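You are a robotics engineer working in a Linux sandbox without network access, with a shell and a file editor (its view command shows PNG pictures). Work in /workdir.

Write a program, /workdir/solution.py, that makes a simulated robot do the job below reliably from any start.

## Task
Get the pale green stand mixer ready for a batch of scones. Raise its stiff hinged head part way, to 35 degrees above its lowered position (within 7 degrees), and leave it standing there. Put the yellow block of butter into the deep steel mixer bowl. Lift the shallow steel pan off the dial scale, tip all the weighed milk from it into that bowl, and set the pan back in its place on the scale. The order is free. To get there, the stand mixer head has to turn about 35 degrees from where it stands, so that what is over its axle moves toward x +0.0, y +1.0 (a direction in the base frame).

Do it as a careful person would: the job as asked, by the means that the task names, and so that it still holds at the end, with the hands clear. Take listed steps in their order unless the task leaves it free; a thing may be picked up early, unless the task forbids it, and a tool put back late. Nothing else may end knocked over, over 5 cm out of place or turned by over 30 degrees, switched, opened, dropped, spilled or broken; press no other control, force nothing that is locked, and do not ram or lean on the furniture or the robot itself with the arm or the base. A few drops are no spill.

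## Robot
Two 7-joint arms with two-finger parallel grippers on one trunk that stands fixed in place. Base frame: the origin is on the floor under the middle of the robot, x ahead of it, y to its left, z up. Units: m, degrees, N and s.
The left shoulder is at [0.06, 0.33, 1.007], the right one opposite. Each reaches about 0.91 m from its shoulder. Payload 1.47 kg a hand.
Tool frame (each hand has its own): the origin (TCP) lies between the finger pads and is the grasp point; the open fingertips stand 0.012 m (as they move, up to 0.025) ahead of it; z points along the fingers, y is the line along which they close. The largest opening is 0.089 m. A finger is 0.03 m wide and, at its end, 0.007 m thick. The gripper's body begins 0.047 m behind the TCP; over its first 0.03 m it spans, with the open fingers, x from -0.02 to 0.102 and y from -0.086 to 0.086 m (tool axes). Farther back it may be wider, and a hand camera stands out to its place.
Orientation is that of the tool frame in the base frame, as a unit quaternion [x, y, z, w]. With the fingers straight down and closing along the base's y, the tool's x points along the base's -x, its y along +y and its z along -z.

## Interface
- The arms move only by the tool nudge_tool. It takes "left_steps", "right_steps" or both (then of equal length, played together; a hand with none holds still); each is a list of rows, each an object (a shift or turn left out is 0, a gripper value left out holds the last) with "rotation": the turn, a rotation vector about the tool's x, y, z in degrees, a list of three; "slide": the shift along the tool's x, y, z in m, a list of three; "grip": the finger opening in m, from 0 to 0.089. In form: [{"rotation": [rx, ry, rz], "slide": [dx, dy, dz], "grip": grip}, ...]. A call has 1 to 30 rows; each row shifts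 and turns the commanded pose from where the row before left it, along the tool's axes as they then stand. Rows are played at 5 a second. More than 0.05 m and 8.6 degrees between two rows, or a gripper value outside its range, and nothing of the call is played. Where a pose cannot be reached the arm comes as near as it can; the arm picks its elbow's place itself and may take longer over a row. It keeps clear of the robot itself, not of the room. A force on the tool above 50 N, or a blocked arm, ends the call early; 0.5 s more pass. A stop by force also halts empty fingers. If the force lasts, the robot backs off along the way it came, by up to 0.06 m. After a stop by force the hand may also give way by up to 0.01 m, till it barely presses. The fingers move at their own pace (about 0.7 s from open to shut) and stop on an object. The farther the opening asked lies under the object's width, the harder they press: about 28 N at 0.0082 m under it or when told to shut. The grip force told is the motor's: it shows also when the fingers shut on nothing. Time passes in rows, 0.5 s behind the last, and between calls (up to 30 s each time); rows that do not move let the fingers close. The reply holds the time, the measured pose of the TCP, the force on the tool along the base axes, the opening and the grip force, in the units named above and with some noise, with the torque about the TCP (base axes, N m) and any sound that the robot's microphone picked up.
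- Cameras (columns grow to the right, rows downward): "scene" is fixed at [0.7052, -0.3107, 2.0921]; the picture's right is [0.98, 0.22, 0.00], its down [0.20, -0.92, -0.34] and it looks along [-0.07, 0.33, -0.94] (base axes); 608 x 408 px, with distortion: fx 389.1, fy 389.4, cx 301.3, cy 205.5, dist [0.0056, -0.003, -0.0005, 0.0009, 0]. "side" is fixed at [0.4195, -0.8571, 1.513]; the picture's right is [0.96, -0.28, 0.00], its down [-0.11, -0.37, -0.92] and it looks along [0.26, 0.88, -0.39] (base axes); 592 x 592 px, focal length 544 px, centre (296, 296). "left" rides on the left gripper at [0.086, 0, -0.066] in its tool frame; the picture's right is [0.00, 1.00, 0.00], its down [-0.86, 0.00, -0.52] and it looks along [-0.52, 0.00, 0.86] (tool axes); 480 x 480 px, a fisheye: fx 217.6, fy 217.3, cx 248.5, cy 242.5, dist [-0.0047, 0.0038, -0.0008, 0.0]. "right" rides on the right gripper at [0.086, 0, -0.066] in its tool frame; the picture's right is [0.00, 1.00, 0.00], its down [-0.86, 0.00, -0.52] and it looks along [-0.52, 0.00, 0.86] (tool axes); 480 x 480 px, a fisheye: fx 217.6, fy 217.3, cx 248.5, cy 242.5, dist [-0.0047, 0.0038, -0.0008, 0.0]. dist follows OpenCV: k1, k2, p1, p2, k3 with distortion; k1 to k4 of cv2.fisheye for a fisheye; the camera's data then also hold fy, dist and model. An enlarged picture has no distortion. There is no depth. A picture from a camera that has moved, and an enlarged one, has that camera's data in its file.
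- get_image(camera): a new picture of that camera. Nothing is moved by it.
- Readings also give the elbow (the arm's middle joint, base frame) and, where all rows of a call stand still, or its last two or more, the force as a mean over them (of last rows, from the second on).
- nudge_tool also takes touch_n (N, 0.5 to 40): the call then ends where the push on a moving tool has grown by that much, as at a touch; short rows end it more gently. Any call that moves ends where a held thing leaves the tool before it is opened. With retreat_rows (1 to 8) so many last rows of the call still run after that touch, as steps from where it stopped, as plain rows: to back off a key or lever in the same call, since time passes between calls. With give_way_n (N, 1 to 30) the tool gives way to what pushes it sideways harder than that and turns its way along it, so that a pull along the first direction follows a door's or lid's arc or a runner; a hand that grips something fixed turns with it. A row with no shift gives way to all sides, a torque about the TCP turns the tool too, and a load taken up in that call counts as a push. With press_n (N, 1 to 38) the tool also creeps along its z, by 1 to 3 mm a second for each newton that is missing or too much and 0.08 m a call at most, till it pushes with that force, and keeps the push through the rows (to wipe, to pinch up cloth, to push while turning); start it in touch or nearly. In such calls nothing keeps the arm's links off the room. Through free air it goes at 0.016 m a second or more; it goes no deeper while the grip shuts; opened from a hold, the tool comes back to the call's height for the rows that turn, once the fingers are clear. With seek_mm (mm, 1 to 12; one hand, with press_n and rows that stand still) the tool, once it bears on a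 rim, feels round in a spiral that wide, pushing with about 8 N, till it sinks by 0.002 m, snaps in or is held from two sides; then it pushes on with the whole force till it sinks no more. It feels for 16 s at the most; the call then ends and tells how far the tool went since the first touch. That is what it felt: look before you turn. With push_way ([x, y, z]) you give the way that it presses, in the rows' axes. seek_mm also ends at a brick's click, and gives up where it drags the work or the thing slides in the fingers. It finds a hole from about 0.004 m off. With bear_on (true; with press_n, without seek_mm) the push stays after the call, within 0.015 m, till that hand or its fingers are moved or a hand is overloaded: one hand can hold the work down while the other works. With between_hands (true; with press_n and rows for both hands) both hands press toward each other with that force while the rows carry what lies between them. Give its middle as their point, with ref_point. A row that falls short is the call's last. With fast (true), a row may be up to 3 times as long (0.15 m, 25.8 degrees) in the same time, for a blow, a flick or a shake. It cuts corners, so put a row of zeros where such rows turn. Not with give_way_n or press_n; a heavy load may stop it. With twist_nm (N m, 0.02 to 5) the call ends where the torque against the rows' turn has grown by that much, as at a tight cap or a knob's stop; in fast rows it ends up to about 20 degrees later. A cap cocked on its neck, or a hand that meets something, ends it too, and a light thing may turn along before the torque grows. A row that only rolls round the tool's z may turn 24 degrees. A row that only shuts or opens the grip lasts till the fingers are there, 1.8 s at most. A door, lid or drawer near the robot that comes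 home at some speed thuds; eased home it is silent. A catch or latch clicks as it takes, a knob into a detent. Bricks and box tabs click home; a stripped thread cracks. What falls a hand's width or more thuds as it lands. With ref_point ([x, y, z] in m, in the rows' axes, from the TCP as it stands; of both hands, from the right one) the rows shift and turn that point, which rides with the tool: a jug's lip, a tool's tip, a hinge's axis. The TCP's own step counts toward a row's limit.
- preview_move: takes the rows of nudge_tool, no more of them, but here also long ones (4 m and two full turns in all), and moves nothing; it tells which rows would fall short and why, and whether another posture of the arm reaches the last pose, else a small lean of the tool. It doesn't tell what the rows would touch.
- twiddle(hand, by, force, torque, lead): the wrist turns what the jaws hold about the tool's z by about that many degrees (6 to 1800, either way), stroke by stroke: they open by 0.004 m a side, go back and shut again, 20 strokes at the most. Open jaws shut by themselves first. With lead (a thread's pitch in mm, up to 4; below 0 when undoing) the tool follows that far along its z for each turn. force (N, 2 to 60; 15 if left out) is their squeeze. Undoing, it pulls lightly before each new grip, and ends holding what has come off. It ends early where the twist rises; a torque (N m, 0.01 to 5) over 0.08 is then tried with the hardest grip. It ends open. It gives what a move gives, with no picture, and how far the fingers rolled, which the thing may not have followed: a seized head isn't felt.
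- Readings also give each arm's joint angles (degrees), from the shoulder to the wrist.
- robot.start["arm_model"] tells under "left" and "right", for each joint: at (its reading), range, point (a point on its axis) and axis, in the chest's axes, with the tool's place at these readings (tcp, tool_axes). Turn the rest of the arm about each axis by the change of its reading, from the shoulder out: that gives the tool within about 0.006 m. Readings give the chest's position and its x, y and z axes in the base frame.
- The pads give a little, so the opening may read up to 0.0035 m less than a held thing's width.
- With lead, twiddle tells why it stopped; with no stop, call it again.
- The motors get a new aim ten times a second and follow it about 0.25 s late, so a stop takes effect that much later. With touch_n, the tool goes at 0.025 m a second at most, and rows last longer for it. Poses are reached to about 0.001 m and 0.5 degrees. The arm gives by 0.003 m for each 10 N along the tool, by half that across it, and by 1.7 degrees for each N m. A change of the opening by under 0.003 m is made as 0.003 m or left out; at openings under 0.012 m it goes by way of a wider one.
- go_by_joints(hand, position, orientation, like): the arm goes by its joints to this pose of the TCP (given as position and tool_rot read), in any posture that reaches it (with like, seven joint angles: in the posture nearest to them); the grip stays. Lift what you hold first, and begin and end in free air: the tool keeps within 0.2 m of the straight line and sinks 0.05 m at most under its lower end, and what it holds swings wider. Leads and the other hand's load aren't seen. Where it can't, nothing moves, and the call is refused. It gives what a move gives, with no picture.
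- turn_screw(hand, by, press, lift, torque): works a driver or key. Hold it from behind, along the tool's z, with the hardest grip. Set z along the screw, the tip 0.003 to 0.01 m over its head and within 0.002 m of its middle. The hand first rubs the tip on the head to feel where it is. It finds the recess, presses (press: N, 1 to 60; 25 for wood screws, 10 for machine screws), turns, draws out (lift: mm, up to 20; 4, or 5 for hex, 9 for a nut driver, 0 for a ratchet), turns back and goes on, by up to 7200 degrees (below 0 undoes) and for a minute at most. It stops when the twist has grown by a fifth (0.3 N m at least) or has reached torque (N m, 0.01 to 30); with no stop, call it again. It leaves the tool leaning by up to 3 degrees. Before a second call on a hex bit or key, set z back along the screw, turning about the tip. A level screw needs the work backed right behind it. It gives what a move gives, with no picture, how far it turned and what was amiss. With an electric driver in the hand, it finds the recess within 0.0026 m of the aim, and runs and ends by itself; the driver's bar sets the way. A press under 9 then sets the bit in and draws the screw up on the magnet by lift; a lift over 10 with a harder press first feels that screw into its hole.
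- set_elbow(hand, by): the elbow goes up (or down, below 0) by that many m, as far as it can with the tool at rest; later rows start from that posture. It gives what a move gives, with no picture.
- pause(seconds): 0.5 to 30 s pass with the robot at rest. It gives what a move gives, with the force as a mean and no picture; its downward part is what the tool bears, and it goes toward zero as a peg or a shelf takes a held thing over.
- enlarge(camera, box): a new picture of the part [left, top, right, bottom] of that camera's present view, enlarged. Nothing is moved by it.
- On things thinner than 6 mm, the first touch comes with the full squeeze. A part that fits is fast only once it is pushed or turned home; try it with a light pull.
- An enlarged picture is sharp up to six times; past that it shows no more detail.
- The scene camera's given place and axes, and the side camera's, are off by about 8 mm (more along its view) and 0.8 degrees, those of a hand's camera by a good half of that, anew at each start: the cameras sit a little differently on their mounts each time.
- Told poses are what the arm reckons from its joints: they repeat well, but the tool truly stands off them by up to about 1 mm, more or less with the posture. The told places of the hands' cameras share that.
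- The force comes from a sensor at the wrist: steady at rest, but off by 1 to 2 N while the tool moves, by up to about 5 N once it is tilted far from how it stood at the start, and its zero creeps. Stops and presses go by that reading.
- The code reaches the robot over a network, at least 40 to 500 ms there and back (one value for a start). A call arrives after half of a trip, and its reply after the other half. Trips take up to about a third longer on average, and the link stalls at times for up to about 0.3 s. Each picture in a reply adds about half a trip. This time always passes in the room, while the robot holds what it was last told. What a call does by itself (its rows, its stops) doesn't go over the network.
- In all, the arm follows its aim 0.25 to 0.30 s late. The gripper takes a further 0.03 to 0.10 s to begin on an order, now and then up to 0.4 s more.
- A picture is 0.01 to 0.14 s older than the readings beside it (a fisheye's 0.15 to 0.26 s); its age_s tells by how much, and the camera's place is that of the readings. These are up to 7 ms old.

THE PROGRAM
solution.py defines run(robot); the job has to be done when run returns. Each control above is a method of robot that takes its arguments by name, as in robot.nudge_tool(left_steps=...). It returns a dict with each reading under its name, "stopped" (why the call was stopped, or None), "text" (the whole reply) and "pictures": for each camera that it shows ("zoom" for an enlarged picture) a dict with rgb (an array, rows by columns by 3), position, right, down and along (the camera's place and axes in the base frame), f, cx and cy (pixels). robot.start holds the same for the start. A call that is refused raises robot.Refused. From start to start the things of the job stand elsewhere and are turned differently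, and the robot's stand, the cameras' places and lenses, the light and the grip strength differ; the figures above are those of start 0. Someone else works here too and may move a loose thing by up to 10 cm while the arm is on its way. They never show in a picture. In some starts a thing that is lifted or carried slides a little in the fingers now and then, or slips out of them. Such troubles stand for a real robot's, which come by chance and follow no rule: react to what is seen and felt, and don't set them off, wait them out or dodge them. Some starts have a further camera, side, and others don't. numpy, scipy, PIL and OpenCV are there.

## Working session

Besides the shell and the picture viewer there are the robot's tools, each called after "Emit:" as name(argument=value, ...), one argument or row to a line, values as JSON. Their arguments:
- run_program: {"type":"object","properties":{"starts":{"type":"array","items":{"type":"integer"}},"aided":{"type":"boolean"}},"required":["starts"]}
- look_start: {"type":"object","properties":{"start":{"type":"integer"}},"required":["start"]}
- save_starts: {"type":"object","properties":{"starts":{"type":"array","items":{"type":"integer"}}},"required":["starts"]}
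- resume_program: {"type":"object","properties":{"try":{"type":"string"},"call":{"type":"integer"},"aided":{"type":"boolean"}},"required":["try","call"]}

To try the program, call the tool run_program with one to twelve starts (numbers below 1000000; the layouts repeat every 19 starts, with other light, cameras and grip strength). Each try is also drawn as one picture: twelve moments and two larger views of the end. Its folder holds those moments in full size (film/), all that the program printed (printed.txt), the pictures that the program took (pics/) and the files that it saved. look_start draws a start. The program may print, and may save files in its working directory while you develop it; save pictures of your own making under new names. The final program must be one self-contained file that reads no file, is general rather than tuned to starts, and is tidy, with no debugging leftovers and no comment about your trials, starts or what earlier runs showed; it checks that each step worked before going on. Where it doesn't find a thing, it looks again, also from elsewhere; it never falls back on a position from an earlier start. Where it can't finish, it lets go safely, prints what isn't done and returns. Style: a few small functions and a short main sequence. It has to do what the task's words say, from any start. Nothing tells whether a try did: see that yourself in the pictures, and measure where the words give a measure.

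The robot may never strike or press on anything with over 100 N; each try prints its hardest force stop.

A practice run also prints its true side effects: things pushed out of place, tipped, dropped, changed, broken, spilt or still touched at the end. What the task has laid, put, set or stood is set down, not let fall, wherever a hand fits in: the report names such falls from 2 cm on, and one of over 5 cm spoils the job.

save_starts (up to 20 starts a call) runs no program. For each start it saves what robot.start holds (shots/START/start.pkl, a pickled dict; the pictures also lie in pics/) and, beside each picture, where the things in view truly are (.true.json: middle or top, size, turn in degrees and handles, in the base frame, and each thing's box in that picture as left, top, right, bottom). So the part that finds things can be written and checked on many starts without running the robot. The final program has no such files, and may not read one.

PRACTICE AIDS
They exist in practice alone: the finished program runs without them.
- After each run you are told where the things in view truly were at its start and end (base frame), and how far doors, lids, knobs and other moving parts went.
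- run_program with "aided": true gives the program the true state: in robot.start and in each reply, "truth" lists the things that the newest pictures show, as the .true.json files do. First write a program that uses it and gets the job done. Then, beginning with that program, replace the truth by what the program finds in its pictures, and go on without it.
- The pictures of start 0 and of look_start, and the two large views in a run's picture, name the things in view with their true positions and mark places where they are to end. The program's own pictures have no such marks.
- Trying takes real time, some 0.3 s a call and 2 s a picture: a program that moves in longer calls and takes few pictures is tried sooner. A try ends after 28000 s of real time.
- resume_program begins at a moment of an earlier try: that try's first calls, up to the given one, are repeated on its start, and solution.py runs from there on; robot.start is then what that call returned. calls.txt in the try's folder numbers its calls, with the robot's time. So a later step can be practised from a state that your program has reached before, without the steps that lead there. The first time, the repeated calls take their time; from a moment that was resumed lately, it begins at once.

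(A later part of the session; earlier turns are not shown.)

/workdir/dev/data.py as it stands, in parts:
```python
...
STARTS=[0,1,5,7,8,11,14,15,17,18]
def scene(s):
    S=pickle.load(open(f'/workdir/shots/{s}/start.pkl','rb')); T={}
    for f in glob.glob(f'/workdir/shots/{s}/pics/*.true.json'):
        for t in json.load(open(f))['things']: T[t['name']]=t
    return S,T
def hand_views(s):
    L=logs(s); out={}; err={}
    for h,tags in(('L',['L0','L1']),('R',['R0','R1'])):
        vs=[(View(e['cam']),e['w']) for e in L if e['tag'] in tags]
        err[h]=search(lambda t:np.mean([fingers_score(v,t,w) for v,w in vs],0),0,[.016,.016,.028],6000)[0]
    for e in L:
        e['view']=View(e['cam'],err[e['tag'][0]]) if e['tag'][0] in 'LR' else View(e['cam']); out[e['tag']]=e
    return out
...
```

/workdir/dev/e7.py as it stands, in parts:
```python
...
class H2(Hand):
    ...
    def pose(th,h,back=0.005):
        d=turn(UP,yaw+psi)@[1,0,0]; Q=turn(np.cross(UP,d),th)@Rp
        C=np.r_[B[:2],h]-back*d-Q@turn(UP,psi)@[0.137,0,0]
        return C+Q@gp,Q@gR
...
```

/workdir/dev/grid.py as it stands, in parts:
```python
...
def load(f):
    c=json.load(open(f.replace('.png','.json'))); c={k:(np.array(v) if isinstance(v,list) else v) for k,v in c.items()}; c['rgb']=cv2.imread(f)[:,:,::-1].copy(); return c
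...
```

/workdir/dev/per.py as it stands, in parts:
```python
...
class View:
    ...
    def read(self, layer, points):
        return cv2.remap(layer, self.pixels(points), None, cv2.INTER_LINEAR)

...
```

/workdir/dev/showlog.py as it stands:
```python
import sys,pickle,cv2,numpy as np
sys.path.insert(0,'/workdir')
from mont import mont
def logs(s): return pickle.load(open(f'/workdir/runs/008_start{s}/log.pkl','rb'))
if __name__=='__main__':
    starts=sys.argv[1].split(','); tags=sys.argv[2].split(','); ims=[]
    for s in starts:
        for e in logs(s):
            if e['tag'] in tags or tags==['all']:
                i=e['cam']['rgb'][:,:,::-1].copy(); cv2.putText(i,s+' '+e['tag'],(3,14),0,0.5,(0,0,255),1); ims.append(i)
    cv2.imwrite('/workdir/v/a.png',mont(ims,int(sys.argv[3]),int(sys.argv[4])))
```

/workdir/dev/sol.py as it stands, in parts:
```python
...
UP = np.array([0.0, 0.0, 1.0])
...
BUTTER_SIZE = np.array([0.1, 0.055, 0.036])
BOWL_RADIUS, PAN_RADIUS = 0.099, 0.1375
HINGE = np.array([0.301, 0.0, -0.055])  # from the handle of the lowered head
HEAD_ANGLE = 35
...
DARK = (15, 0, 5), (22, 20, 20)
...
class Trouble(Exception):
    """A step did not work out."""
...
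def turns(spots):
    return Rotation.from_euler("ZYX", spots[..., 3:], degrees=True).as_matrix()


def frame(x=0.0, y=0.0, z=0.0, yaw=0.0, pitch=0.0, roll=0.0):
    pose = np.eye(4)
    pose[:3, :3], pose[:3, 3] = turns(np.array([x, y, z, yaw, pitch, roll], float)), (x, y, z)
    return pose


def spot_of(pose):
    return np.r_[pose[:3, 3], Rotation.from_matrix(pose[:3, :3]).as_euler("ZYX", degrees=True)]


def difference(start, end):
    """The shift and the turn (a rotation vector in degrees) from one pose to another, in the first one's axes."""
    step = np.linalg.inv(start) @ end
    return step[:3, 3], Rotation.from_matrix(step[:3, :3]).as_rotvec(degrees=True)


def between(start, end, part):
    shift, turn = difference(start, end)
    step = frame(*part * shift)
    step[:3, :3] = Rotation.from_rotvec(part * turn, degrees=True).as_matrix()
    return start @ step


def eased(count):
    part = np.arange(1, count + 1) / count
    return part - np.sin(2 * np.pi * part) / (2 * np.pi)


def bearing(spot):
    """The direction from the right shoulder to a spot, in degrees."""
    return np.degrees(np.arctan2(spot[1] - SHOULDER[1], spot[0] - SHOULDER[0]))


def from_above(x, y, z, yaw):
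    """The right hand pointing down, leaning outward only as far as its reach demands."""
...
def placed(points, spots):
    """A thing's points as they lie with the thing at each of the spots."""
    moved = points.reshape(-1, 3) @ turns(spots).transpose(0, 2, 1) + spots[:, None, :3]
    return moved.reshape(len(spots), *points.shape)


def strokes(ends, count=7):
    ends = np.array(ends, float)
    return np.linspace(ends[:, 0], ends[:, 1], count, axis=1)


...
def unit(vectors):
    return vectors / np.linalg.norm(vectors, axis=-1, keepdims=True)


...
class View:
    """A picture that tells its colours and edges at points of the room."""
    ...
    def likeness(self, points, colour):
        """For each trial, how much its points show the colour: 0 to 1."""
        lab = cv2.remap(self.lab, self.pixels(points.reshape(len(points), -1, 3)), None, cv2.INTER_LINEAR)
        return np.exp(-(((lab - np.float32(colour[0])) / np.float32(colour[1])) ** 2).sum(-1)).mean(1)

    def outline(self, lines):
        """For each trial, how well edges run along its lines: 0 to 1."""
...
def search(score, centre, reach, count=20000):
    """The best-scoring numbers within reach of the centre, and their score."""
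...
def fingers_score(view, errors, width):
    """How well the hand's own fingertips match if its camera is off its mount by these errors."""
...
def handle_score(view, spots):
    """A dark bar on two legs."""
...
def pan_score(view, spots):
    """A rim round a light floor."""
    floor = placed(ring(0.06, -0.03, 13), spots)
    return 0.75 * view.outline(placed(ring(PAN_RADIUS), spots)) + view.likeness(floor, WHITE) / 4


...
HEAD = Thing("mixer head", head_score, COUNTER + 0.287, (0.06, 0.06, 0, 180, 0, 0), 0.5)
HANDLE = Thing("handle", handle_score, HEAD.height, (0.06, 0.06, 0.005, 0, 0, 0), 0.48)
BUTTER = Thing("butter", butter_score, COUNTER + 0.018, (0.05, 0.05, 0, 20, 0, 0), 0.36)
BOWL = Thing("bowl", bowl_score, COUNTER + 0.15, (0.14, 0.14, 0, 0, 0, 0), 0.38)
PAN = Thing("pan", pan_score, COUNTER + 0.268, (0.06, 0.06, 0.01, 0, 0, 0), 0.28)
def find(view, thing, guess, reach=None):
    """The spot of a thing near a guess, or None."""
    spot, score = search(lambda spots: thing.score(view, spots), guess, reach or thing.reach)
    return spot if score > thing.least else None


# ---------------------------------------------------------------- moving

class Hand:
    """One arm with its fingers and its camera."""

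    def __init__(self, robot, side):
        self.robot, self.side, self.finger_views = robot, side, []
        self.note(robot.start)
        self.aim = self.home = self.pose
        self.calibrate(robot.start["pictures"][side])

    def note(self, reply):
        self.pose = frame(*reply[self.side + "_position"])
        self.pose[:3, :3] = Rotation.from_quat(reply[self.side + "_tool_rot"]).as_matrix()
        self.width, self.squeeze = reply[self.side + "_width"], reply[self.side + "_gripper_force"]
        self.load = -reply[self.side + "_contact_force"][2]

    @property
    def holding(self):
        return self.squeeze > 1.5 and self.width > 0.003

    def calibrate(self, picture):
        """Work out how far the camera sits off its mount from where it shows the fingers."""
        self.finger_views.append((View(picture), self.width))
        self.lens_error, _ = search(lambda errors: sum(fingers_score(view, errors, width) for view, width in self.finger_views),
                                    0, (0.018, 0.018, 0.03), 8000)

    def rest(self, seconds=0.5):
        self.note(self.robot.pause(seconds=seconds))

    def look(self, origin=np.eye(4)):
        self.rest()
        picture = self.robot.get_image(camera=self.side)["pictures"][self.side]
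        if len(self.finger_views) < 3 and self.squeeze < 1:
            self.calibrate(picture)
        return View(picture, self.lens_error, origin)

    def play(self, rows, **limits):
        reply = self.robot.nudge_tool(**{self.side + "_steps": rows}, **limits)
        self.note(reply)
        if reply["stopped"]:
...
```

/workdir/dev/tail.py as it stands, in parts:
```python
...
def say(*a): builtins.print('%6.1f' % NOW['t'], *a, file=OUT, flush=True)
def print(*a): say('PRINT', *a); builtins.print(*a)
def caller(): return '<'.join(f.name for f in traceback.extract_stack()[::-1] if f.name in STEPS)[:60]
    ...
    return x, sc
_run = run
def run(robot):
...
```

View /workdir/v/a.png

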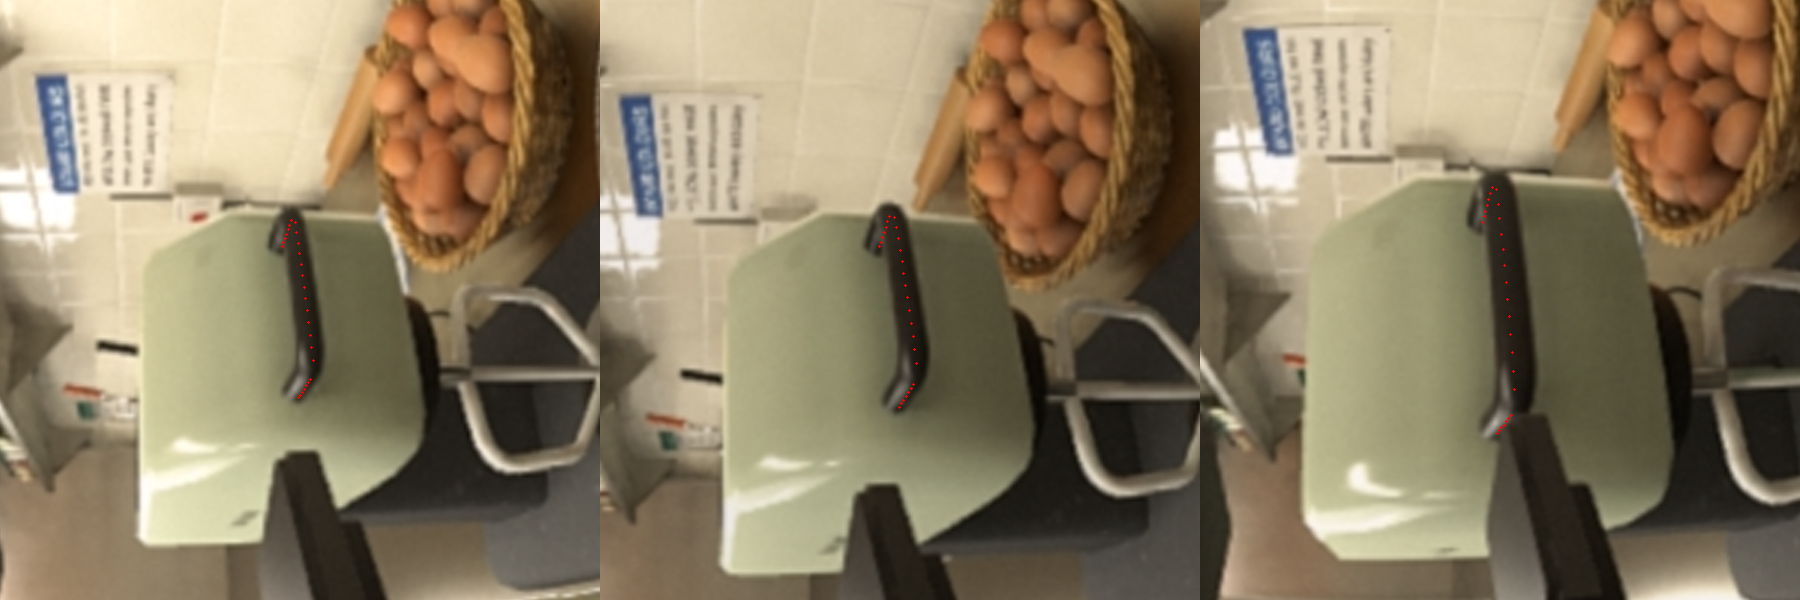

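```bash
cd /workdir && cat dev/t10.py | head -50; python3 - <<'EOF'
import pickle
L=pickle.load(open('/workdir/runs/008_start0/log.pkl','rb'))
for e in L: print(e['tag'], list(e.keys()))
EOF
```

```text
from data import *
for s in STARTS:
    V=hand_views(s); h=scene(s)[1]['stand mixer head']; back=np.cross(h['axis'],UP); H=np.array([*h['handles'][0],np.degrees(np.arctan2(back[1],back[0])),0,0])
    out=[]
    for tag in('L1','L2'):
        x,sc=search(lambda t:handle_score(V[tag]['view'],t),H+[.01,.01,0,0,0,0],[.06,.06,.006,0,0,0]); out+= [(x-H)[:3]*1000,round(float(sc),2)]
    def swung(a):
        hinge=frame(*H)@frame(*HINGE); return np.array([spot_of(hinge@frame(pitch=t)@frame(*-HINGE)) for t in a])
    a=np.arange(-5,55,.25); sc=handle_score(V['L4']['view'],swung(a))
    print(s,*out,a[sc.argmax()],round(float(sc.max()),2),round(float(sc[abs(a-a[sc.argmax()])>4].max()),2),V['L4']['truth']['stand mixer head']['now'])
L0 ['tag', 'cam', 'p', 'R', 'w', 'truth', 'keys']
L1 ['tag', 'cam', 'p', 'R', 'w', 'truth', 'keys']
L2 ['tag', 'cam', 'p', 'R', 'w', 'truth', 'keys']
L3 ['tag', 'cam', 'p', 'R', 'w', 'truth', 'keys']
L4 ['tag', 'cam', 'p', 'R', 'w', 'truth', 'keys']
S1 ['tag', 'cam', 'p', 'R', 'w', 'truth', 'keys']
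R0 ['tag', 'cam', 'p', 'R', 'w', 'truth', 'keys']
R1 ['tag', 'cam', 'p', 'R', 'w', 'truth', 'keys']
Rb0.17 ['tag', 'cam', 'p', 'R', 'w', 'truth', 'keys']
Rb0.07 ['tag', 'cam', 'p', 'R', 'w', 'truth', 'keys']
Rb0.07 ['tag', 'cam', 'p', 'R', 'w', 'truth', 'keys']
Rheld0 ['tag', 'cam', 'p', 'R', 'w', 'truth', 'keys']
Rheld1 ['tag', 'cam', 'p', 'R', 'w', 'truth', 'keys']
Rbowl1.16 ['tag', 'cam', 'p', 'R', 'w', 'truth', 'keys']
Rbowl1.10 ['tag', 'cam', 'p', 'R', 'w', 'truth', 'keys']
Rin ['tag', 'cam', 'p', 'R', 'w', 'truth', 'keys']
Rout ['tag', 'cam', 'p', 'R', 'w', 'truth', 'keys']
Rp0 ['tag', 'cam', 'p', 'R', 'w', 'truth', 'keys']
Zp0 ['tag', 'cam', 'p', 'R', 'w', 'truth', 'keys']
Rp1 ['tag', 'cam', 'p', 'R', 'w', 'truth', 'keys']
Rp2 ['tag', 'cam', 'p', 'R', 'w', 'truth', 'keys']
Rp3 ['tag', 'cam', 'p', 'R', 'w', 'truth', 'keys']
Zp3 ['tag', 'cam', 'p', 'R', 'w', 'truth', 'keys']
Rp4 ['tag', 'cam', 'p', 'R', 'w', 'truth', 'keys']
S4 ['tag', 'cam', 'p', 'R', 'w', 'truth', 'keys']
Rp5 ['tag', 'cam', 'p', 'R', 'w', 'truth', 'keys']
S5 ['tag', 'cam', 'p', 'R', 'w', 'truth', 'keys']
Rp6 ['tag', 'cam', 'p', 'R', 'w', 'truth', 'keys']
Rp7 ['tag', 'cam', 'p', 'R', 'w', 'truth', 'keys']
Zp7 ['tag', 'cam', 'p', 'R', 'w', 'truth', 'keys']
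Rp8 ['tag', 'cam', 'p', 'R', 'w', 'truth', 'keys']
S9 ['tag', 'cam', 'p', 'R', 'w', 'truth', 'keys']
```

```bash
cd /workdir && cat > dev/t12.py <<'EOF'
from data import *
np.set_printoptions(precision=2,suppress=True,linewidth=220)
D=[]
for s in STARTS:
    V=hand_views(s); h=scene(s)[1]['stand mixer head']; back=np.cross(h['axis'],UP); H=np.array([*h['handles'][0],np.degrees(np.arctan2(back[1],back[0])),0,0])
    for tag in('L1','L2'): D.append((V[tag]['view'],H,s,tag))
def hs(view,spots,p):
    bl,ly,l0,l1,r,b,e0,e1,ex0,ex1=p/1000
    bar = [[(0, 0, 0), (0, y, 0)] for y in (-bl, bl)] + [[(l0, y, 0), (l1, y, 0)] for y in (-ly, ly)]
    middle = placed(strokes(bar), spots)
    across = unit(np.cross(np.gradient(middle, axis=2), middle - view.eye))
    edges, beside = (np.concatenate([middle + gap * across, middle - gap * across], 1) for gap in (r, b))
    ends = placed(strokes([[(x, y, -0.002), (x, y, 0.002)] for x, y in ((ex0, -e0), (ex1, e1))], 3), spots)
    return 0.3 * view.outline(edges) + 0.2 * view.outline(ends) + (view.likeness(middle, DARK) - view.likeness(beside, DARK)) / 2
def test(p):
    E=[]
    for v,H,s,tag in D:
        x,sc=search(lambda t:hs(v,t,p),H+[.01,.01,0,0,0,0],[.06,.06,.005,0,0,0]); 
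        far=search(lambda t:hs(v,t,p)-(np.linalg.norm(t[:,:2]-H[:2],axis=1)<.012),H,[.06,.06,.005,0,0,0])[1]
        d=(x-H)[:3]@turns(H)*1000
        print(s,tag,d,round(float(sc),2),round(float(far),2)); E.append(d)
p0=np.array([30,35,6,26,5.2,11,39,39,2,27.])
test(p0)
import scipy.optimize as so
off=np.zeros((27,6)); off[:,:3]=np.array(np.meshgrid(*[[-.0012,0,.0012]]*3)).reshape(3,-1).T
def cost(q):
    p=p0.copy(); p[[1,3,4,6,7,8,9]]=q
    return -np.mean([hs(v,H+off,p).max() for v,H,s,tag in D])
r=so.minimize(cost,p0[[1,3,4,6,7,8,9]],method='Nelder-Mead',options=dict(maxfev=500,initial_simplex=p0[[1,3,4,6,7,8,9]]+np.r_[np.zeros((1,7)),2*np.eye(7)]))
print(r.x,r.fun,cost(p0[[1,3,4,6,7,8,9]]))
p=p0.copy(); p[[1,3,4,6,7,8,9]]=r.x
test(p)
EOF
cd dev && time python3 t12.py
```

```text
0 L1 [ 0.34 -0.93 -1.62] 0.69 0.65
0 L2 [ 2.62 -1.65 -2.49] 0.7 0.66
1 L1 [ 3.06 -2.5  -3.41] 0.67 0.64
1 L2 [ 2.65 -1.27 -0.65] 0.72 0.69
5 L1 [ 2.1  -1.11 -3.14] 0.67 0.64
5 L2 [ 5.05 -1.88 -2.33] 0.71 0.69
7 L1 [ 2.49 -1.1  -3.16] 0.68 0.65
7 L2 [ 3.02 -1.7  -1.65] 0.69 0.66
8 L1 [ 2.41  0.22 -1.62] 0.68 0.66
8 L2 [ 4.45 -1.58 -1.53] 0.72 0.7
11 L1 [ 0.71 -0.82 -2.3 ] 0.66 0.63
11 L2 [ 1.96 -1.18 -1.49] 0.7 0.65
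14 L1 [ 3.46 -1.8  -1.92] 0.62 0.6
14 L2 [ 3.64 -1.47 -0.99] 0.64 0.62
15 L1 [ 4.87 -0.89 -2.65] 0.69 0.67
15 L2 [ 2.15 -0.36 -1.47] 0.7 0.69
17 L1 [ 2.62 -0.38 -1.35] 0.68 0.65
17 L2 [ 3.88 -0.81 -1.04] 0.69 0.65
18 L1 [ 2.66 -0.65 -1.06] 0.65 0.63
18 L2 [ 5.91 -1.8  -1.29] 0.7 0.68
[30.42  4.86  4.9  44.17 39.18 10.1  24.19] -0.7170781493186951 -0.65980256
0 L1 [-3.88  1.19 -0.31] 0.72 0.69
0 L2 [-0.36 -0.17 -1.99] 0.73 0.69
1 L1 [-2.92  0.01 -0.98] 0.74 0.7
1 L2 [ 1.31 -0.77 -0.36] 0.76 0.71
5 L1 [-1.3  -0.04 -1.88] 0.72 0.68
5 L2 [ 1.6  -0.13 -1.74] 0.75 0.71
7 L1 [-4.25  1.79 -1.3 ] 0.72 0.69
7 L2 [-0.19 -0.23 -1.31] 0.74 0.69
8 L1 [ 0.55  0.59 -0.91] 0.73 0.7
8 L2 [ 3.63 -1.24 -0.87] 0.76 0.73
11 L1 [-3.56  1.36 -0.77] 0.7 0.67
11 L2 [-1.19  0.32 -0.65] 0.75 0.71
14 L1 [-3.25  1.28  0.01] 0.65 0.62
14 L2 [ 0.69 -0.64 -0.36] 0.67 0.63
15 L1 [-0.15  1.47 -1.2 ] 0.73 0.7
15 L2 [-0.87  1.11 -1.17] 0.75 0.71
17 L1 [-0.66  0.69 -0.22] 0.72 0.69
17 L2 [ 0.83  0.73 -0.33] 0.73 0.69
18 L1 [-1.73  1.49  0.29] 0.69 0.65
18 L2 [ 2.92 -0.26 -0.69] 0.75 0.71
real	0m38.812s
user	0m37.905s
sys	0m1.934s
```

```bash
cd /workdir && cat > dev/t13.py <<'EOF'
from data import *
np.set_printoptions(precision=2,suppress=True,linewidth=220)
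def hs(view,spots,p):
    bl,ly,l0,l1,r,b,e0,e1,ex0,ex1=p/1000
    bar = [[(0, 0, 0), (0, y, 0)] for y in (-bl, bl)] + [[(l0, y, 0), (l1, y, 0)] for y in (-ly, ly)]
    middle = placed(strokes(bar), spots)
    across = unit(np.cross(np.gradient(middle, axis=2), middle - view.eye))
    edges, beside = (np.concatenate([middle + gap * across, middle - gap * across], 1) for gap in (r, b))
    ends = placed(strokes([[(x, y, -0.002), (x, y, 0.002)] for x, y in ((ex0, -e0), (ex1, e1))], 3), spots)
    return 0.3 * view.outline(edges) + 0.2 * view.outline(ends) + (view.likeness(middle, DARK) - view.likeness(beside, DARK)) / 2
p0=np.array([30,35,6,26,5.2,11,39,39,2,27.]); p1=np.array([30,35,6,24,5,11,40,39.5,2,25.])
for s in STARTS:
    V=hand_views(s); h=scene(s)[1]['stand mixer head']; back=np.cross(h['axis'],UP); H=np.array([*h['handles'][0],np.degrees(np.arctan2(back[1],back[0])),0,0])
    if s==0:
        for t in ('L0','L1','L2','L3','L4'): print(t,(V[t]['view'].eye-H[:3])@turns(H)*1000)
    out=[]
    for p in (p0,p1):
      for tags,zr in ((('L1',),.005),(('L1',),0),(('L1','L2'),.005),(('L0','L1'),.005)):
        x,sc=search(lambda t:np.mean([hs(V[k]['view'],t,p) for k in tags],0),H+[.01,.01,0,0,0,0],[.06,.06,zr,0,0,0]); out.append(((x-H)[:3]@turns(H)*1000).round(1))
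    print(s,*out)
EOF
cd dev && time python3 t13.py; grep -n "L1\|L2" e7.py e8.py | head
```

```text
L0 [179.14 302.05 101.64]
L1 [-174.36  104.79   36.26]
L2 [-145.18   63.54   -4.61]
L3 [-110.45   14.9    -4.15]
L4 [-34.84  63.94 243.35]
0 [ 0.3 -0.9 -1.6] [-4.9  1.9  0. ] [ 2.9 -1.7 -2.3] [-1.3 -0.4 -1.3] [ 2.1 -1.3 -1.8] [-4.1  1.8  0. ] [ 4.5 -2.1 -2.4] [-0.7 -0.4 -1.3]
1 [ 3.1 -2.5 -3.4] [-5.8  2.4  0. ] [-0.3 -0.2 -1.3] [-7.1  2.7 -0.5] [ 3.8 -2.6 -3.5] [-5.7  2.3  0. ] [ 1.1 -0.8 -1.7] [-5.9  2.5 -0.6]
5 [ 2.1 -1.1 -3.1] [-7.7  4.8  0. ] [ 2.  -0.9 -2.5] [ 7.2 -3.9 -4.4] [ 5.3 -2.8 -3.9] [-7.1  5.1  0. ] [ 2.  -0.7 -2.6] [ 7.8 -3.9 -4.5]
7 [ 2.5 -1.1 -3.2] [-8.   4.9  0. ] [-0.2 -0.2 -2.2] [-1.4  0.5 -2.2] [ 1.9 -0.8 -3. ] [-7.1  5.1  0. ] [ 1.1 -0.3 -2.2] [-0.2 -0.  -2.3]
8 [ 2.4  0.2 -1.6] [-2.8  2.9  0. ] [ 3.7 -1.1 -1.8] [-3.4  2.7 -0.4] [ 2.7 -0.1 -1.7] [-2.8  2.8  0. ] [ 3.6 -1.  -1.7] [-2.2  2.6 -0.5]
11 [ 0.7 -0.8 -2.3] [-6.2  3.1  0. ] [-0.9 -0.  -1.6] [ 3.3 -2.4 -5. ] [ 2.1 -1.1 -2.5] [-5.5  3.5  0. ] [ 0.4 -0.1 -1.6] [ 4.2 -2.1 -5. ]
14 [ 3.5 -1.8 -1.9] [-3.   1.5  0. ] [ 2.1 -1.1 -1.2] [15.2 -8.  -4.7] [ 3.1 -1.5 -1.7] [-2.7  1.7  0. ] [ 2.4 -1.1 -1.2] [15.1 -6.9 -4.6]
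15 [ 4.9 -0.9 -2.7] [-4.5  4.   0. ] [ 1.8  0.2 -1.9] [ 0.4  0.6 -1.7] [ 6.5 -1.3 -2.9] [-3.7  4.4  0. ] [ 2.7  0.  -1.9] [ 1.8  0.3 -1.8]
17 [ 2.6 -0.4 -1.4] [-1.9  1.8  0. ] [ 2.2 -0.2 -1.1] [ 0.7  0.4 -1. ] [ 4.2 -0.8 -1.6] [-1.1  2.   0. ] [ 3.  -0.2 -1.1] [ 1.7  0.1 -1. ]
18 [ 2.7 -0.6 -1.1] [-0.2  1.4  0. ] [ 5.2 -1.5 -1.4] [ 9.7 -3.6 -2.6] [ 4.4 -1.1 -1.3] [1.1 1.2 0. ] [ 4.7 -1.2 -1.3] [ 9.4 -3.5 -2.5]
e7.py:42:    L.path([(G-0.11*z-0.08*side+0.05*UP,Rg),(G-0.11*z+0.04*UP,Rg)],tag='look'); L.snap('L1')
e7.py:44:    L.go(G-0.06*z,Rg); L.snap('L2')
real	0m44.481s
user	0m43.669s
sys	0m2.152s
```

```bash
cd /workdir && cp dev/sol.py dev/sol_v1.py && python3 - <<'EOF'
s=open('dev/sol.py').read()
head=s[:s.index('# ---------------------------------------------------------------- moving')]
tail='''# ---------------------------------------------------------------- moving

class Hand:
    """One arm with its fingers and its camera."""

    def __init__(self, robot, side):
        self.robot, self.side, self.finger_views = robot, side, []
        self.note(robot.start)
        self.home = self.pose
        self.calibrate(robot.start["pictures"][side])

    def note(self, reply):
        self.pose = frame(*reply[self.side + "_position"])
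        self.pose[:3, :3] = Rotation.from_quat(reply[self.side + "_tool_rot"]).as_matrix()
        self.width, self.squeeze = reply[self.side + "_width"], reply[self.side + "_gripper_force"]
        self.load = -reply[self.side + "_contact_force"][2]

    @property
    def holding(self):
        return self.squeeze > 1.5 and self.width > 0.003

    def calibrate(self, picture):
        """Work out how far the camera sits off its mount from where it shows the fingers."""
        def score(errors):
            return sum(fingers_score(view, errors, width) for view, width in self.finger_views)

        self.finger_views.append((View(picture), self.width))
        self.lens_error, _ = search(score, 0, (0.018, 0.018, 0.03), 8000)

    def rest(self, seconds=0.5):
        self.note(self.robot.pause(seconds=seconds))

    def look(self, origin=np.eye(4)):
        self.rest()
        picture = self.robot.get_image(camera=self.side)["pictures"][self.side]
        if len(self.finger_views) < 3 and self.squeeze < 1:
            self.calibrate(picture)
        return View(picture, self.lens_error, origin)

    def play(self, rows, **limits):
        reply = self.robot.nudge_tool(**{self.side + "_steps": rows}, **limits)
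        self.note(reply)
        return reply["stopped"]

    def grip(self, width):
        self.play([{"grip": float(width)}, {}, {}])

    def rows(self, poses):
        way = [self.pose]
        for end in poses:
            shift, turn = difference(way[-1], end)
            count = int(max(np.linalg.norm(shift) / 0.045, np.linalg.norm(turn) / 8.4)) + 1
            way += [between(way[-1], end, (row + 1) / count) for row in range(count)]
        steps = [difference(start, end) for start, end in zip(way, way[1:])]
        return [{"slide": shift.tolist(), "rotation": turn.tolist()} for shift, turn in steps]

    def move(self, *poses, **limits):
        """Go through the poses. With touch_n, tell whether a touch ended the move."""
        rows = self.rows(poses)
        for first in range(0, len(rows), 30):
            stopped = self.play(rows[first:first + 30], **limits)
            if stopped and not limits:
                raise Trouble(stopped)
            if stopped:
                return True
        shift, turn = difference(self.pose, poses[-1])
        if np.linalg.norm(shift) > 0.01 or np.linalg.norm(turn) > 4:
            raise Trouble(f"the {self.side} arm cannot reach that far")
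        return False

    def glide(self, end):
        """Go straight to a pose, starting and stopping gently."""
        shift, turn = difference(self.pose, end)
        count = min(30, int(max(np.linalg.norm(shift) / 0.02, np.linalg.norm(turn) / 5)) + 6)
        self.move(*[between(self.pose, end, part) for part in eased(count)])


STANDBY = from_above(0.42, -0.3, 1.2, 30)
LOOKOUTS = from_above(0.33, -0.4, 1.25, 90), from_above(0.5, -0.15, 1.25, 30), STANDBY


def views(hand):
    """The overhead view; then more, with the hand out of its way and looking too."""
    yield View(hand.robot.get_image(camera="scene")["pictures"]["scene"])
    for lookout in LOOKOUTS:
        hand.glide(lookout)
        yield View(hand.robot.get_image(camera="scene")["pictures"]["scene"])
        yield hand.look()


def locate(hand, thing):
    """Seek a thing all over the counter."""
    middle, reach = np.array([0.65, 0, thing.height, 0, 0, 0]), (0.4, 0.6, 0, 180 if thing.reach[3] else 0, 0, 0)
    for view in views(hand):
        spot, score = search(lambda spots: thing.score(view, spots), middle, reach, 32000)
        if score > max(thing.least, 0.45):
            return spot
    raise Trouble(f"the {thing.name} is nowhere to be seen")


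def home_in(hand, thing, spot, approach, gaps):
    """Close in on a thing, fixing its spot anew at each gap. Back off and start over if it has moved."""
    for _ in range(5):
        hand.glide(approach(spot, gaps[0]))
        guess, spot = spot, find(hand.look(), thing, spot)
        if spot is None:
            raise Trouble(f"the {thing.name} is not where it was")
        if not agree(spot, guess):
            continue
        for gap in gaps[1:]:
            seen = None if hand.move(approach(spot, gap), touch_n=5) else find(hand.look(), thing, spot)
            if not agree(seen, spot):
                break
            spot = seen
        else:
            return spot
    raise Trouble(f"the {thing.name} cannot be approached")


# ---------------------------------------------------------------- the mixer head

HANDLE_GRIP = frame(-0.009, 0.013, 0, -145, 0, -90)
HANDLE_CLEAR = frame(0.045, 0, -0.065)


def swung(handle, angle):
    """The handle's pose with the head raised by an angle."""
    return frame(*handle) @ frame(*HINGE, pitch=angle) @ frame(*-HINGE)


def before_handle(handle, gap):
    return frame(z=gap / 2) @ frame(*handle) @ HANDLE_GRIP @ frame(z=-gap)


def swing_head(hand, handle, angle):
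    """Take the handle loosely between the fingers and swing it from its angle to the wanted one."""
    sweep = HEAD_ANGLE - angle + np.sign(HEAD_ANGLE - angle)  # one degree takes up the play
    hand.glide(swung(handle, angle) @ HANDLE_GRIP @ frame(z=-0.06))
    try:
        if hand.move(swung(handle, angle) @ HANDLE_GRIP, touch_n=8):
            raise Trouble("the fingers do not get round the handle")
        hand.grip(0.02)
        hand.move(*[swung(handle, angle + part * sweep) @ HANDLE_GRIP for part in eased(24)])
    finally:
        hand.grip(0.05)
        hand.glide(hand.pose @ frame(z=-0.06))


def head_angle(hand, handle):
    """The angle at which the hand's camera shows the handle; 0 if it is out of sight, below the hand."""
    angles = np.arange(-2, 52, 0.25)
    scores = handle_score(hand.look(), np.array([spot_of(swung(handle, angle)) for angle in angles]))
    return angles[scores.argmax()] if scores.max() > 0.3 else 0.0


def raise_head(hand, scout):
    handle, angle = locate(scout, HEAD), 0.0
    hand.grip(0.05)
    hand.glide(before_handle(handle, 0.13) @ HANDLE_CLEAR)
    try:
        handle = home_in(hand, HANDLE, handle, before_handle, (0.13,))
        for _ in range(3):
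            swing_head(hand, handle, angle)
            angle = head_angle(hand, handle)
            if abs(angle - HEAD_ANGLE) < 3:
                return
        raise Trouble(f"the head stands at {angle:.0f} degrees")
    finally:
        hand.glide(hand.pose @ frame(z=-0.075) @ HANDLE_CLEAR)
        hand.glide(hand.home)


# ---------------------------------------------------------------- the butter

def over_butter(butter, gap):
    x, y, z = (frame(*butter) @ [-0.015, 0, 0.008, 1])[:3]
    return from_above(x, y, z + gap, butter[3])


def over_bowl(bowl, gap):
    """Set back from the bowl's axis, so that the camera fits in too."""
    x, y, z = (frame(*bowl[:3], bearing(bowl)) @ [-0.023, 0, 0, 1])[:3]
    return from_above(x, y, z + gap, bearing(bowl))


def roomier_way(butter, bowl, pan):
    """Of the two ways round that the hand can take the butter, the one with room for its camera."""
    def merit(yaw):
        camera = (frame(*butter[:3], yaw) @ [0.095, 0, 0, 1])[:2]
        room = min(np.linalg.norm(camera - bowl[:2]) - 0.14, np.linalg.norm(camera - pan[:2]) - 0.15, 0.04)
        return room - abs(yaw - 30) / 10000

    return max((yaw for yaw in butter[3] + np.arange(-360, 361, 180) if abs(yaw - 30) < 140), key=merit)


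def rise(hand):
    x, y, z, yaw = spot_of(hand.pose)[:4]
    if z < 1.14:
        hand.move(*[from_above(x, y, z + part * (1.15 - z), yaw) for part in eased(14)])


def take_butter(hand, butter):
    """Butter is soft: the fingers close in small steps, only until they hold."""
    hand.grip(0.089)
    butter = home_in(hand, BUTTER, butter, over_butter, (0.19, 0.04, 0))
    for width in BUTTER_SIZE[1] + 0.0084 - 0.0031 * np.arange(6):
        hand.grip(width)
        if hand.squeeze > 3:
            break
    rise(hand)
    if not hand.holding:
        raise Trouble("the butter is not in the hand")
    return butter


def set_down(hand, approach, spot, lowest):
    """Lower what the hand holds until it is borne, and tell at which gap."""
    level = approach(spot, 0)[2, 3]
    hand.move(*[approach(spot, gap) for gap in np.linspace(hand.pose[2, 3] - level, lowest, 8)[1:]], touch_n=3)
    return hand.pose[2, 3] - level


def lay_in_bowl(hand, bowl):
    for _ in range(3):
        bowl = home_in(hand, BOWL, bowl, over_bowl, (0.11, 0.045))
        if set_down(hand, over_bowl, bowl, -0.12) < -0.072:
            hand.grip(0.066)
            rise(hand)
            return bowl
        rise(hand)
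    raise Trouble("the way into the bowl is blocked")


def put_butter(hand):
    bowl, butter, pan = (locate(hand, thing) for thing in (BOWL, BUTTER, PAN))
    if np.linalg.norm(butter[:2] - bowl[:2]) < 0.07:
        return
    butter[3] = roomier_way(butter, bowl, pan)
    hand.glide(STANDBY)
    try:
        butter = take_butter(hand, butter)
        bowl = lay_in_bowl(hand, bowl)
        if find(hand.look(), BUTTER, bowl - [0, 0, 0.11, 0, 0, 0], (0.05, 0.05, 0.02, 90, 0, 0)) is None:
            raise Trouble("the butter is not seen in the bowl")
    finally:
        rise(hand)
        if hand.holding:
            hand.glide(over_butter(butter, 0.19))
            set_down(hand, over_butter, butter, -0.003)
            hand.grip(0.075)
            rise(hand)
        hand.glide(STANDBY)


# ---------------------------------------------------------------- the milk

PAN_GRIP = frame(-0.131, 0, -0.005, pitch=46) @ frame(yaw=90, roll=90)
POUR_WAY, POUR_TILT = 85, 68
LIP = frame(yaw=55) @ frame(x=PAN_RADIUS)


def before_pan(pan, gap):
    return frame(z=1.75 * max(gap - 0.06, 0)) @ frame(*pan) @ PAN_GRIP @ frame(z=-gap)


def pouring(bowl, tilt):
    """The pan's pose with its lip over the middle of the bowl; the lip sinks as the pan tilts."""
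    height = np.interp(tilt, (0, 10, 35), (0.15, 0.06, 0.018))
    return frame(*bowl[:2], bowl[2] + height, POUR_WAY) @ frame(x=-0.005, pitch=tilt) @ np.linalg.inv(LIP)


def tilt_of(pose):
    return np.degrees(np.arccos(min(pose[2, 2], 1)))


def grip_on_pan(hand):
    """The hand's pose as seen from the pan, which may have slid in the fingers."""
    def middles(slides):
        return np.c_[slides[:, :3] + pinch - turns(slides) @ pinch, slides[:, 3:]]

    view, pinch = hand.look(hand.pose @ np.linalg.inv(PAN_GRIP)), PAN_GRIP[:3, 3]
    if not hand.holding:
        raise Trouble("the pan is not in the hand")
    slide, score = search(lambda slides: pan_score(view, middles(slides)), 0, (0.015, 0, 0.006, 18, 12, 18), 30000)
    return np.linalg.inv(frame(*middles(slide[None])[0])) @ PAN_GRIP if score > PAN.least else PAN_GRIP


def find_place(hand):
    """Where the pan stands on the scale, turned so that the hand takes it from the robot's side."""
    pan = locate(hand, PAN)
    pan[3] = bearing(pan) + 10
    return home_in(hand, PAN, pan, before_pan, (0.1,))


def take_pan(hand, place):
    hand.grip(0.04)
    home_in(hand, PAN, place, before_pan, (0.1, 0.06, 0))
    for width in (0.025, 0.018, 0.013, 0):
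        hand.grip(width)
    hand.glide(frame(z=0.04) @ hand.pose)


def hover(hand, place):
    """Hold the pan level over its place; tell the grip on it."""
    for _ in range(2):
        grip = grip_on_pan(hand)
        hand.glide(frame(z=0.04) @ frame(*place) @ grip)
    hand.rest()
    return grip


def leave_pan(hand, place):
    """Set the pan down if the hand has it, let go and draw the hand back."""
    if hand.holding:
        hand.move(frame(z=-0.012) @ frame(*place) @ hover(hand, place), touch_n=3)
    hand.grip(0.04)
    hand.glide(hand.pose @ frame(z=-0.06))
    hand.glide(before_pan(place, 0.1))


def tip_pan(hand, bowl):
    grip = grip_on_pan(hand)
    bowl = home_in(hand, BOWL, bowl, lambda bowl, gap: frame(0, gap, gap) @ pouring(bowl, 0) @ grip, (0.035,))
    grip = grip_on_pan(hand)
    hand.glide(pouring(bowl, 10) @ grip)
    try:
        find(hand.look(), BOWL, bowl)
        hand.move(*[pouring(bowl, 10 + part * (POUR_TILT - 10)) @ grip for part in eased(30)])
        grip = grip_on_pan(hand)
        if tilt_of(hand.pose @ np.linalg.inv(grip)) < POUR_TILT - 5:
            hand.glide(pouring(bowl, POUR_TILT) @ grip)
        hand.rest(2)
    finally:
        tilt = tilt_of(hand.pose @ np.linalg.inv(grip))
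        hand.move(*[pouring(bowl, (1 - part) * tilt) @ grip for part in eased(20)])


def pour_milk(hand, place):
    bowl = locate(hand, BOWL)
    try:
        take_pan(hand, place)
        hand.rest()
        full = hand.load
        tip_pan(hand, bowl)
        hover(hand, place)
        if full - hand.load < 0.2:
            raise Trouble("the pan has not become lighter")
    except Trouble:
        leave_pan(hand, place)
        raise


def return_pan(hand, place):
    try:
        if not hand.holding:
            take_pan(hand, place)
    finally:
        leave_pan(hand, place)
    if not agree(find(hand.look(), PAN, place), place):
        raise Trouble("the pan does not sit in its place")


# ---------------------------------------------------------------- the job

def attempt(name, step, hand, *more):
    for _ in range(3):
        try:
            return step(hand, *more)
        except (Trouble, hand.robot.Refused) as trouble:
            why = trouble
    print(f"Not done: {name} ({why})")


def run(robot):
    left, right = Hand(robot, "left"), Hand(robot, "right")
    attempt("raising the mixer head", raise_head, left, right)
    attempt("putting the butter into the bowl", put_butter, right)
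    place = attempt("finding the pan to pour the milk from", find_place, right)
    if place is not None:
        attempt("pouring the milk into the bowl", pour_milk, right, place)
        attempt("setting the pan back on the scale", return_pan, right, place)
    attempt("taking the hand away", Hand.glide, right, STANDBY)
'''
head=head.replace('''    return spot if score > thing.least else None

''','''    return spot if score > thing.least else None


def agree(seen, spot):
    return seen is not None and np.linalg.norm(seen[:3] - spot[:3]) < 0.015 and abs(seen[3] - spot[3]) < 6

''')
open('dev/sol.py','w').write(head+tail)
t=open('dev/tail.py').read()
if 'TROUBLE' not in t:
    t=t.replace("_run = run","def _init(s, *a): Exception.__init__(s, *a); say('TROUBLE', caller(), *a)\nTrouble.__init__ = _init\n_ha = head_angle\ndef head_angle(h, s):\n    a = _ha(h, s); say('SEE head angle', a, 'true', NOW['truth'].get('stand mixer head', {}).get('now')); return a\n_run = run")
    open('dev/tail.py','w').write(t)
EOF
cat dev/sol.py dev/tail.py > solution.py; python3 -c "import solution"; rm -f out.txt; wc -l dev/sol.py
```

```text
612 dev/sol.py
```

Emit:
run_program(
  starts=[0,1,14],
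  aided=true,
)

```text
start 0: the program ran to its end; ended at 225 s after 120 calls; force stops 0; side effects: none; picture: runs/012_start0/film.png
truly, at the start (base frame, m): stand mixer head middle [0.544, 0.33, 1.186], turned to -0.0 degrees (shut 0.0, open 50.0); butter middle [0.726, -0.314, 0.918], turned 32.0 degrees; mixer bowl middle [0.528, 0.027, 0.975], turned -178.0 degrees; scale pan middle [0.872, -0.038, 1.147], turned -180.0 degrees; stand mixer speed dial middle [0.617, 0.405, 1.189], turned to 0.0 degrees (shut 0.0, open 120.0); stand mixer beater middle [0.545, 0.25, 1.032], turned to 0.0 degrees (shut 0.0, open 180.0); stand mixer middle [0.545, 0.32, 1.013], turned 0.0 degrees
truly, at the end (base frame, m): stand mixer head middle [0.543, 0.384, 1.248], turned to 35.1 degrees (shut 0.0, open 50.0); butter middle [0.54, 0.023, 0.941], turned 36.0 degrees; mixer bowl middle [0.528, 0.027, 0.975], turned -178.0 degrees; scale pan middle [0.861, -0.044, 1.148], turned 179.0 degrees; stand mixer beater middle [0.544, 0.229, 1.168], turned to 0.0 degrees (shut 0.0, open 180.0); stand mixer speed dial middle [0.616, 0.446, 1.208], turned to 0.0 degrees (shut 0.0, open 120.0); stand mixer middle [0.545, 0.32, 1.013], turned 0.0 degrees
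truly, parts that move: stand mixer head turns from 0 (shut) to 50 (open) degrees: -0 at the start, -0 to 35.1 on the way, 35.1 at the end; stand mixer speed dial turns from 0 (shut) to 120 (open) degrees: 0 at the start, 0 to 0 on the way, 0 at the end; stand mixer beater turns from 0 (shut) to 180 (open) degrees: 0 at the start, 0 to 0 on the way, 0 at the end; dial scale needle turns from -60 (shut) to 380 (open) degrees: 9 at the start, -15.9 to 9 on the way, 0 at the end; dial scale cradle slides from -2 (shut) to 16 (open) mm: 0.4 at the start, -0.7 to 0.4 on the way, 0 at the end; first aid box door turns from 0 (shut) to 110 (open) degrees: 0 at the start, 0 to 0 on the way, 0 at the end

start 1: the program ran to its end; ended at 257 s after 130 calls; force stops 0; side effects: none; picture: runs/012_start1/film.png
truly, at the start (base frame, m): stand mixer head middle [0.544, 0.28, 1.186], turned to -0.0 degrees (shut 0.0, open 50.0); butter middle [0.717, -0.385, 0.918], turned -159.0 degrees; mixer bowl middle [0.505, -0.087, 0.975], turned 179.0 degrees; scale pan middle [0.872, -0.088, 1.147], turned -180.0 degrees; stand mixer speed dial middle [0.617, 0.355, 1.189], turned to 0.0 degrees (shut 0.0, open 120.0); stand mixer beater middle [0.545, 0.2, 1.032], turned to 0.0 degrees (shut 0.0, open 180.0); stand mixer middle [0.545, 0.27, 1.013], turned 0.0 degrees
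truly, at the end (base frame, m): stand mixer head middle [0.543, 0.333, 1.248], turned to 34.7 degrees (shut 0.0, open 50.0); butter middle [0.517, -0.091, 0.942], turned -152.0 degrees; mixer bowl middle [0.505, -0.087, 0.975], turned 179.0 degrees; scale pan middle [0.866, -0.088, 1.147], turned 176.0 degrees; stand mixer beater middle [0.544, 0.179, 1.167], turned to 0.0 degrees (shut 0.0, open 180.0); stand mixer speed dial middle [0.616, 0.396, 1.208], turned to 0.0 degrees (shut 0.0, open 120.0); stand mixer middle [0.545, 0.27, 1.013], turned 0.0 degrees
truly, parts that move: stand mixer head turns from 0 (shut) to 50 (open) degrees: -0 at the start, -0 to 34.7 on the way, 34.7 at the end; stand mixer speed dial turns from 0 (shut) to 120 (open) degrees: 0 at the start, 0 to 0 on the way, 0 at the end; stand mixer beater turns from 0 (shut) to 180 (open) degrees: 0 at the start, 0 to 0 on the way, 0 at the end; dial scale needle turns from -60 (shut) to 380 (open) degrees: 9 at the start, -15.9 to 9 on the way, 0 at the end; dial scale cradle slides from -2 (shut) to 16 (open) mm: 0.4 at the start, -0.7 to 0.4 on the way, 0 at the end; first aid box door turns from 0 (shut) to 110 (open) degrees: 0 at the start, 0 to 0 on the way, 0 at the end

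start 14: the program ran to its end; ended at 222 s after 111 calls; force stops 0; side effects: none; picture: runs/012_start14/film.png
truly, at the start (base frame, m): stand mixer head middle [0.544, 0.33, 1.186], turned to -0.0 degrees (shut 0.0, open 50.0); butter middle [0.456, -0.321, 0.918], turned -115.0 degrees; mixer bowl middle [0.501, -0.064, 0.975], turned -3.0 degrees; scale pan middle [0.872, -0.038, 1.147], turned -180.0 degrees; stand mixer speed dial middle [0.617, 0.405, 1.189], turned to 0.0 degrees (shut 0.0, open 120.0); stand mixer beater middle [0.545, 0.25, 1.032], turned to 0.0 degrees (shut 0.0, open 180.0); stand mixer middle [0.545, 0.32, 1.013], turned 0.0 degrees
truly, at the end (base frame, m): stand mixer head middle [0.543, 0.384, 1.248], turned to 34.8 degrees (shut 0.0, open 50.0); butter middle [0.476, -0.068, 0.941], turned -148.0 degrees; mixer bowl middle [0.501, -0.064, 0.975], turned -3.0 degrees; scale pan middle [0.863, -0.044, 1.148], turned 178.0 degrees; stand mixer beater middle [0.544, 0.229, 1.167], turned to 0.0 degrees (shut 0.0, open 180.0); stand mixer speed dial middle [0.616, 0.446, 1.208], turned to 0.0 degrees (shut 0.0, open 120.0); stand mixer middle [0.545, 0.32, 1.013], turned 0.0 degrees
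truly, parts that move: stand mixer head turns from 0 (shut) to 50 (open) degrees: -0 at the start, -0 to 34.8 on the way, 34.8 at the end; stand mixer speed dial turns from 0 (shut) to 120 (open) degrees: 0 at the start, 0 to 0 on the way, 0 at the end; stand mixer beater turns from 0 (shut) to 180 (open) degrees: 0 at the start, 0 to 0 on the way, 0 at the end; dial scale needle turns from -60 (shut) to 380 (open) degrees: 9 at the start, -16 to 15.5 on the way, -0 at the end; dial scale cradle slides from -2 (shut) to 16 (open) mm: 0.4 at the start, -0.7 to 0.6 on the way, -0 at the end; first aid box door turns from 0 (shut) to 110 (open) degrees: 0 at the start, 0 to 0 on the way, 0 at the end
```

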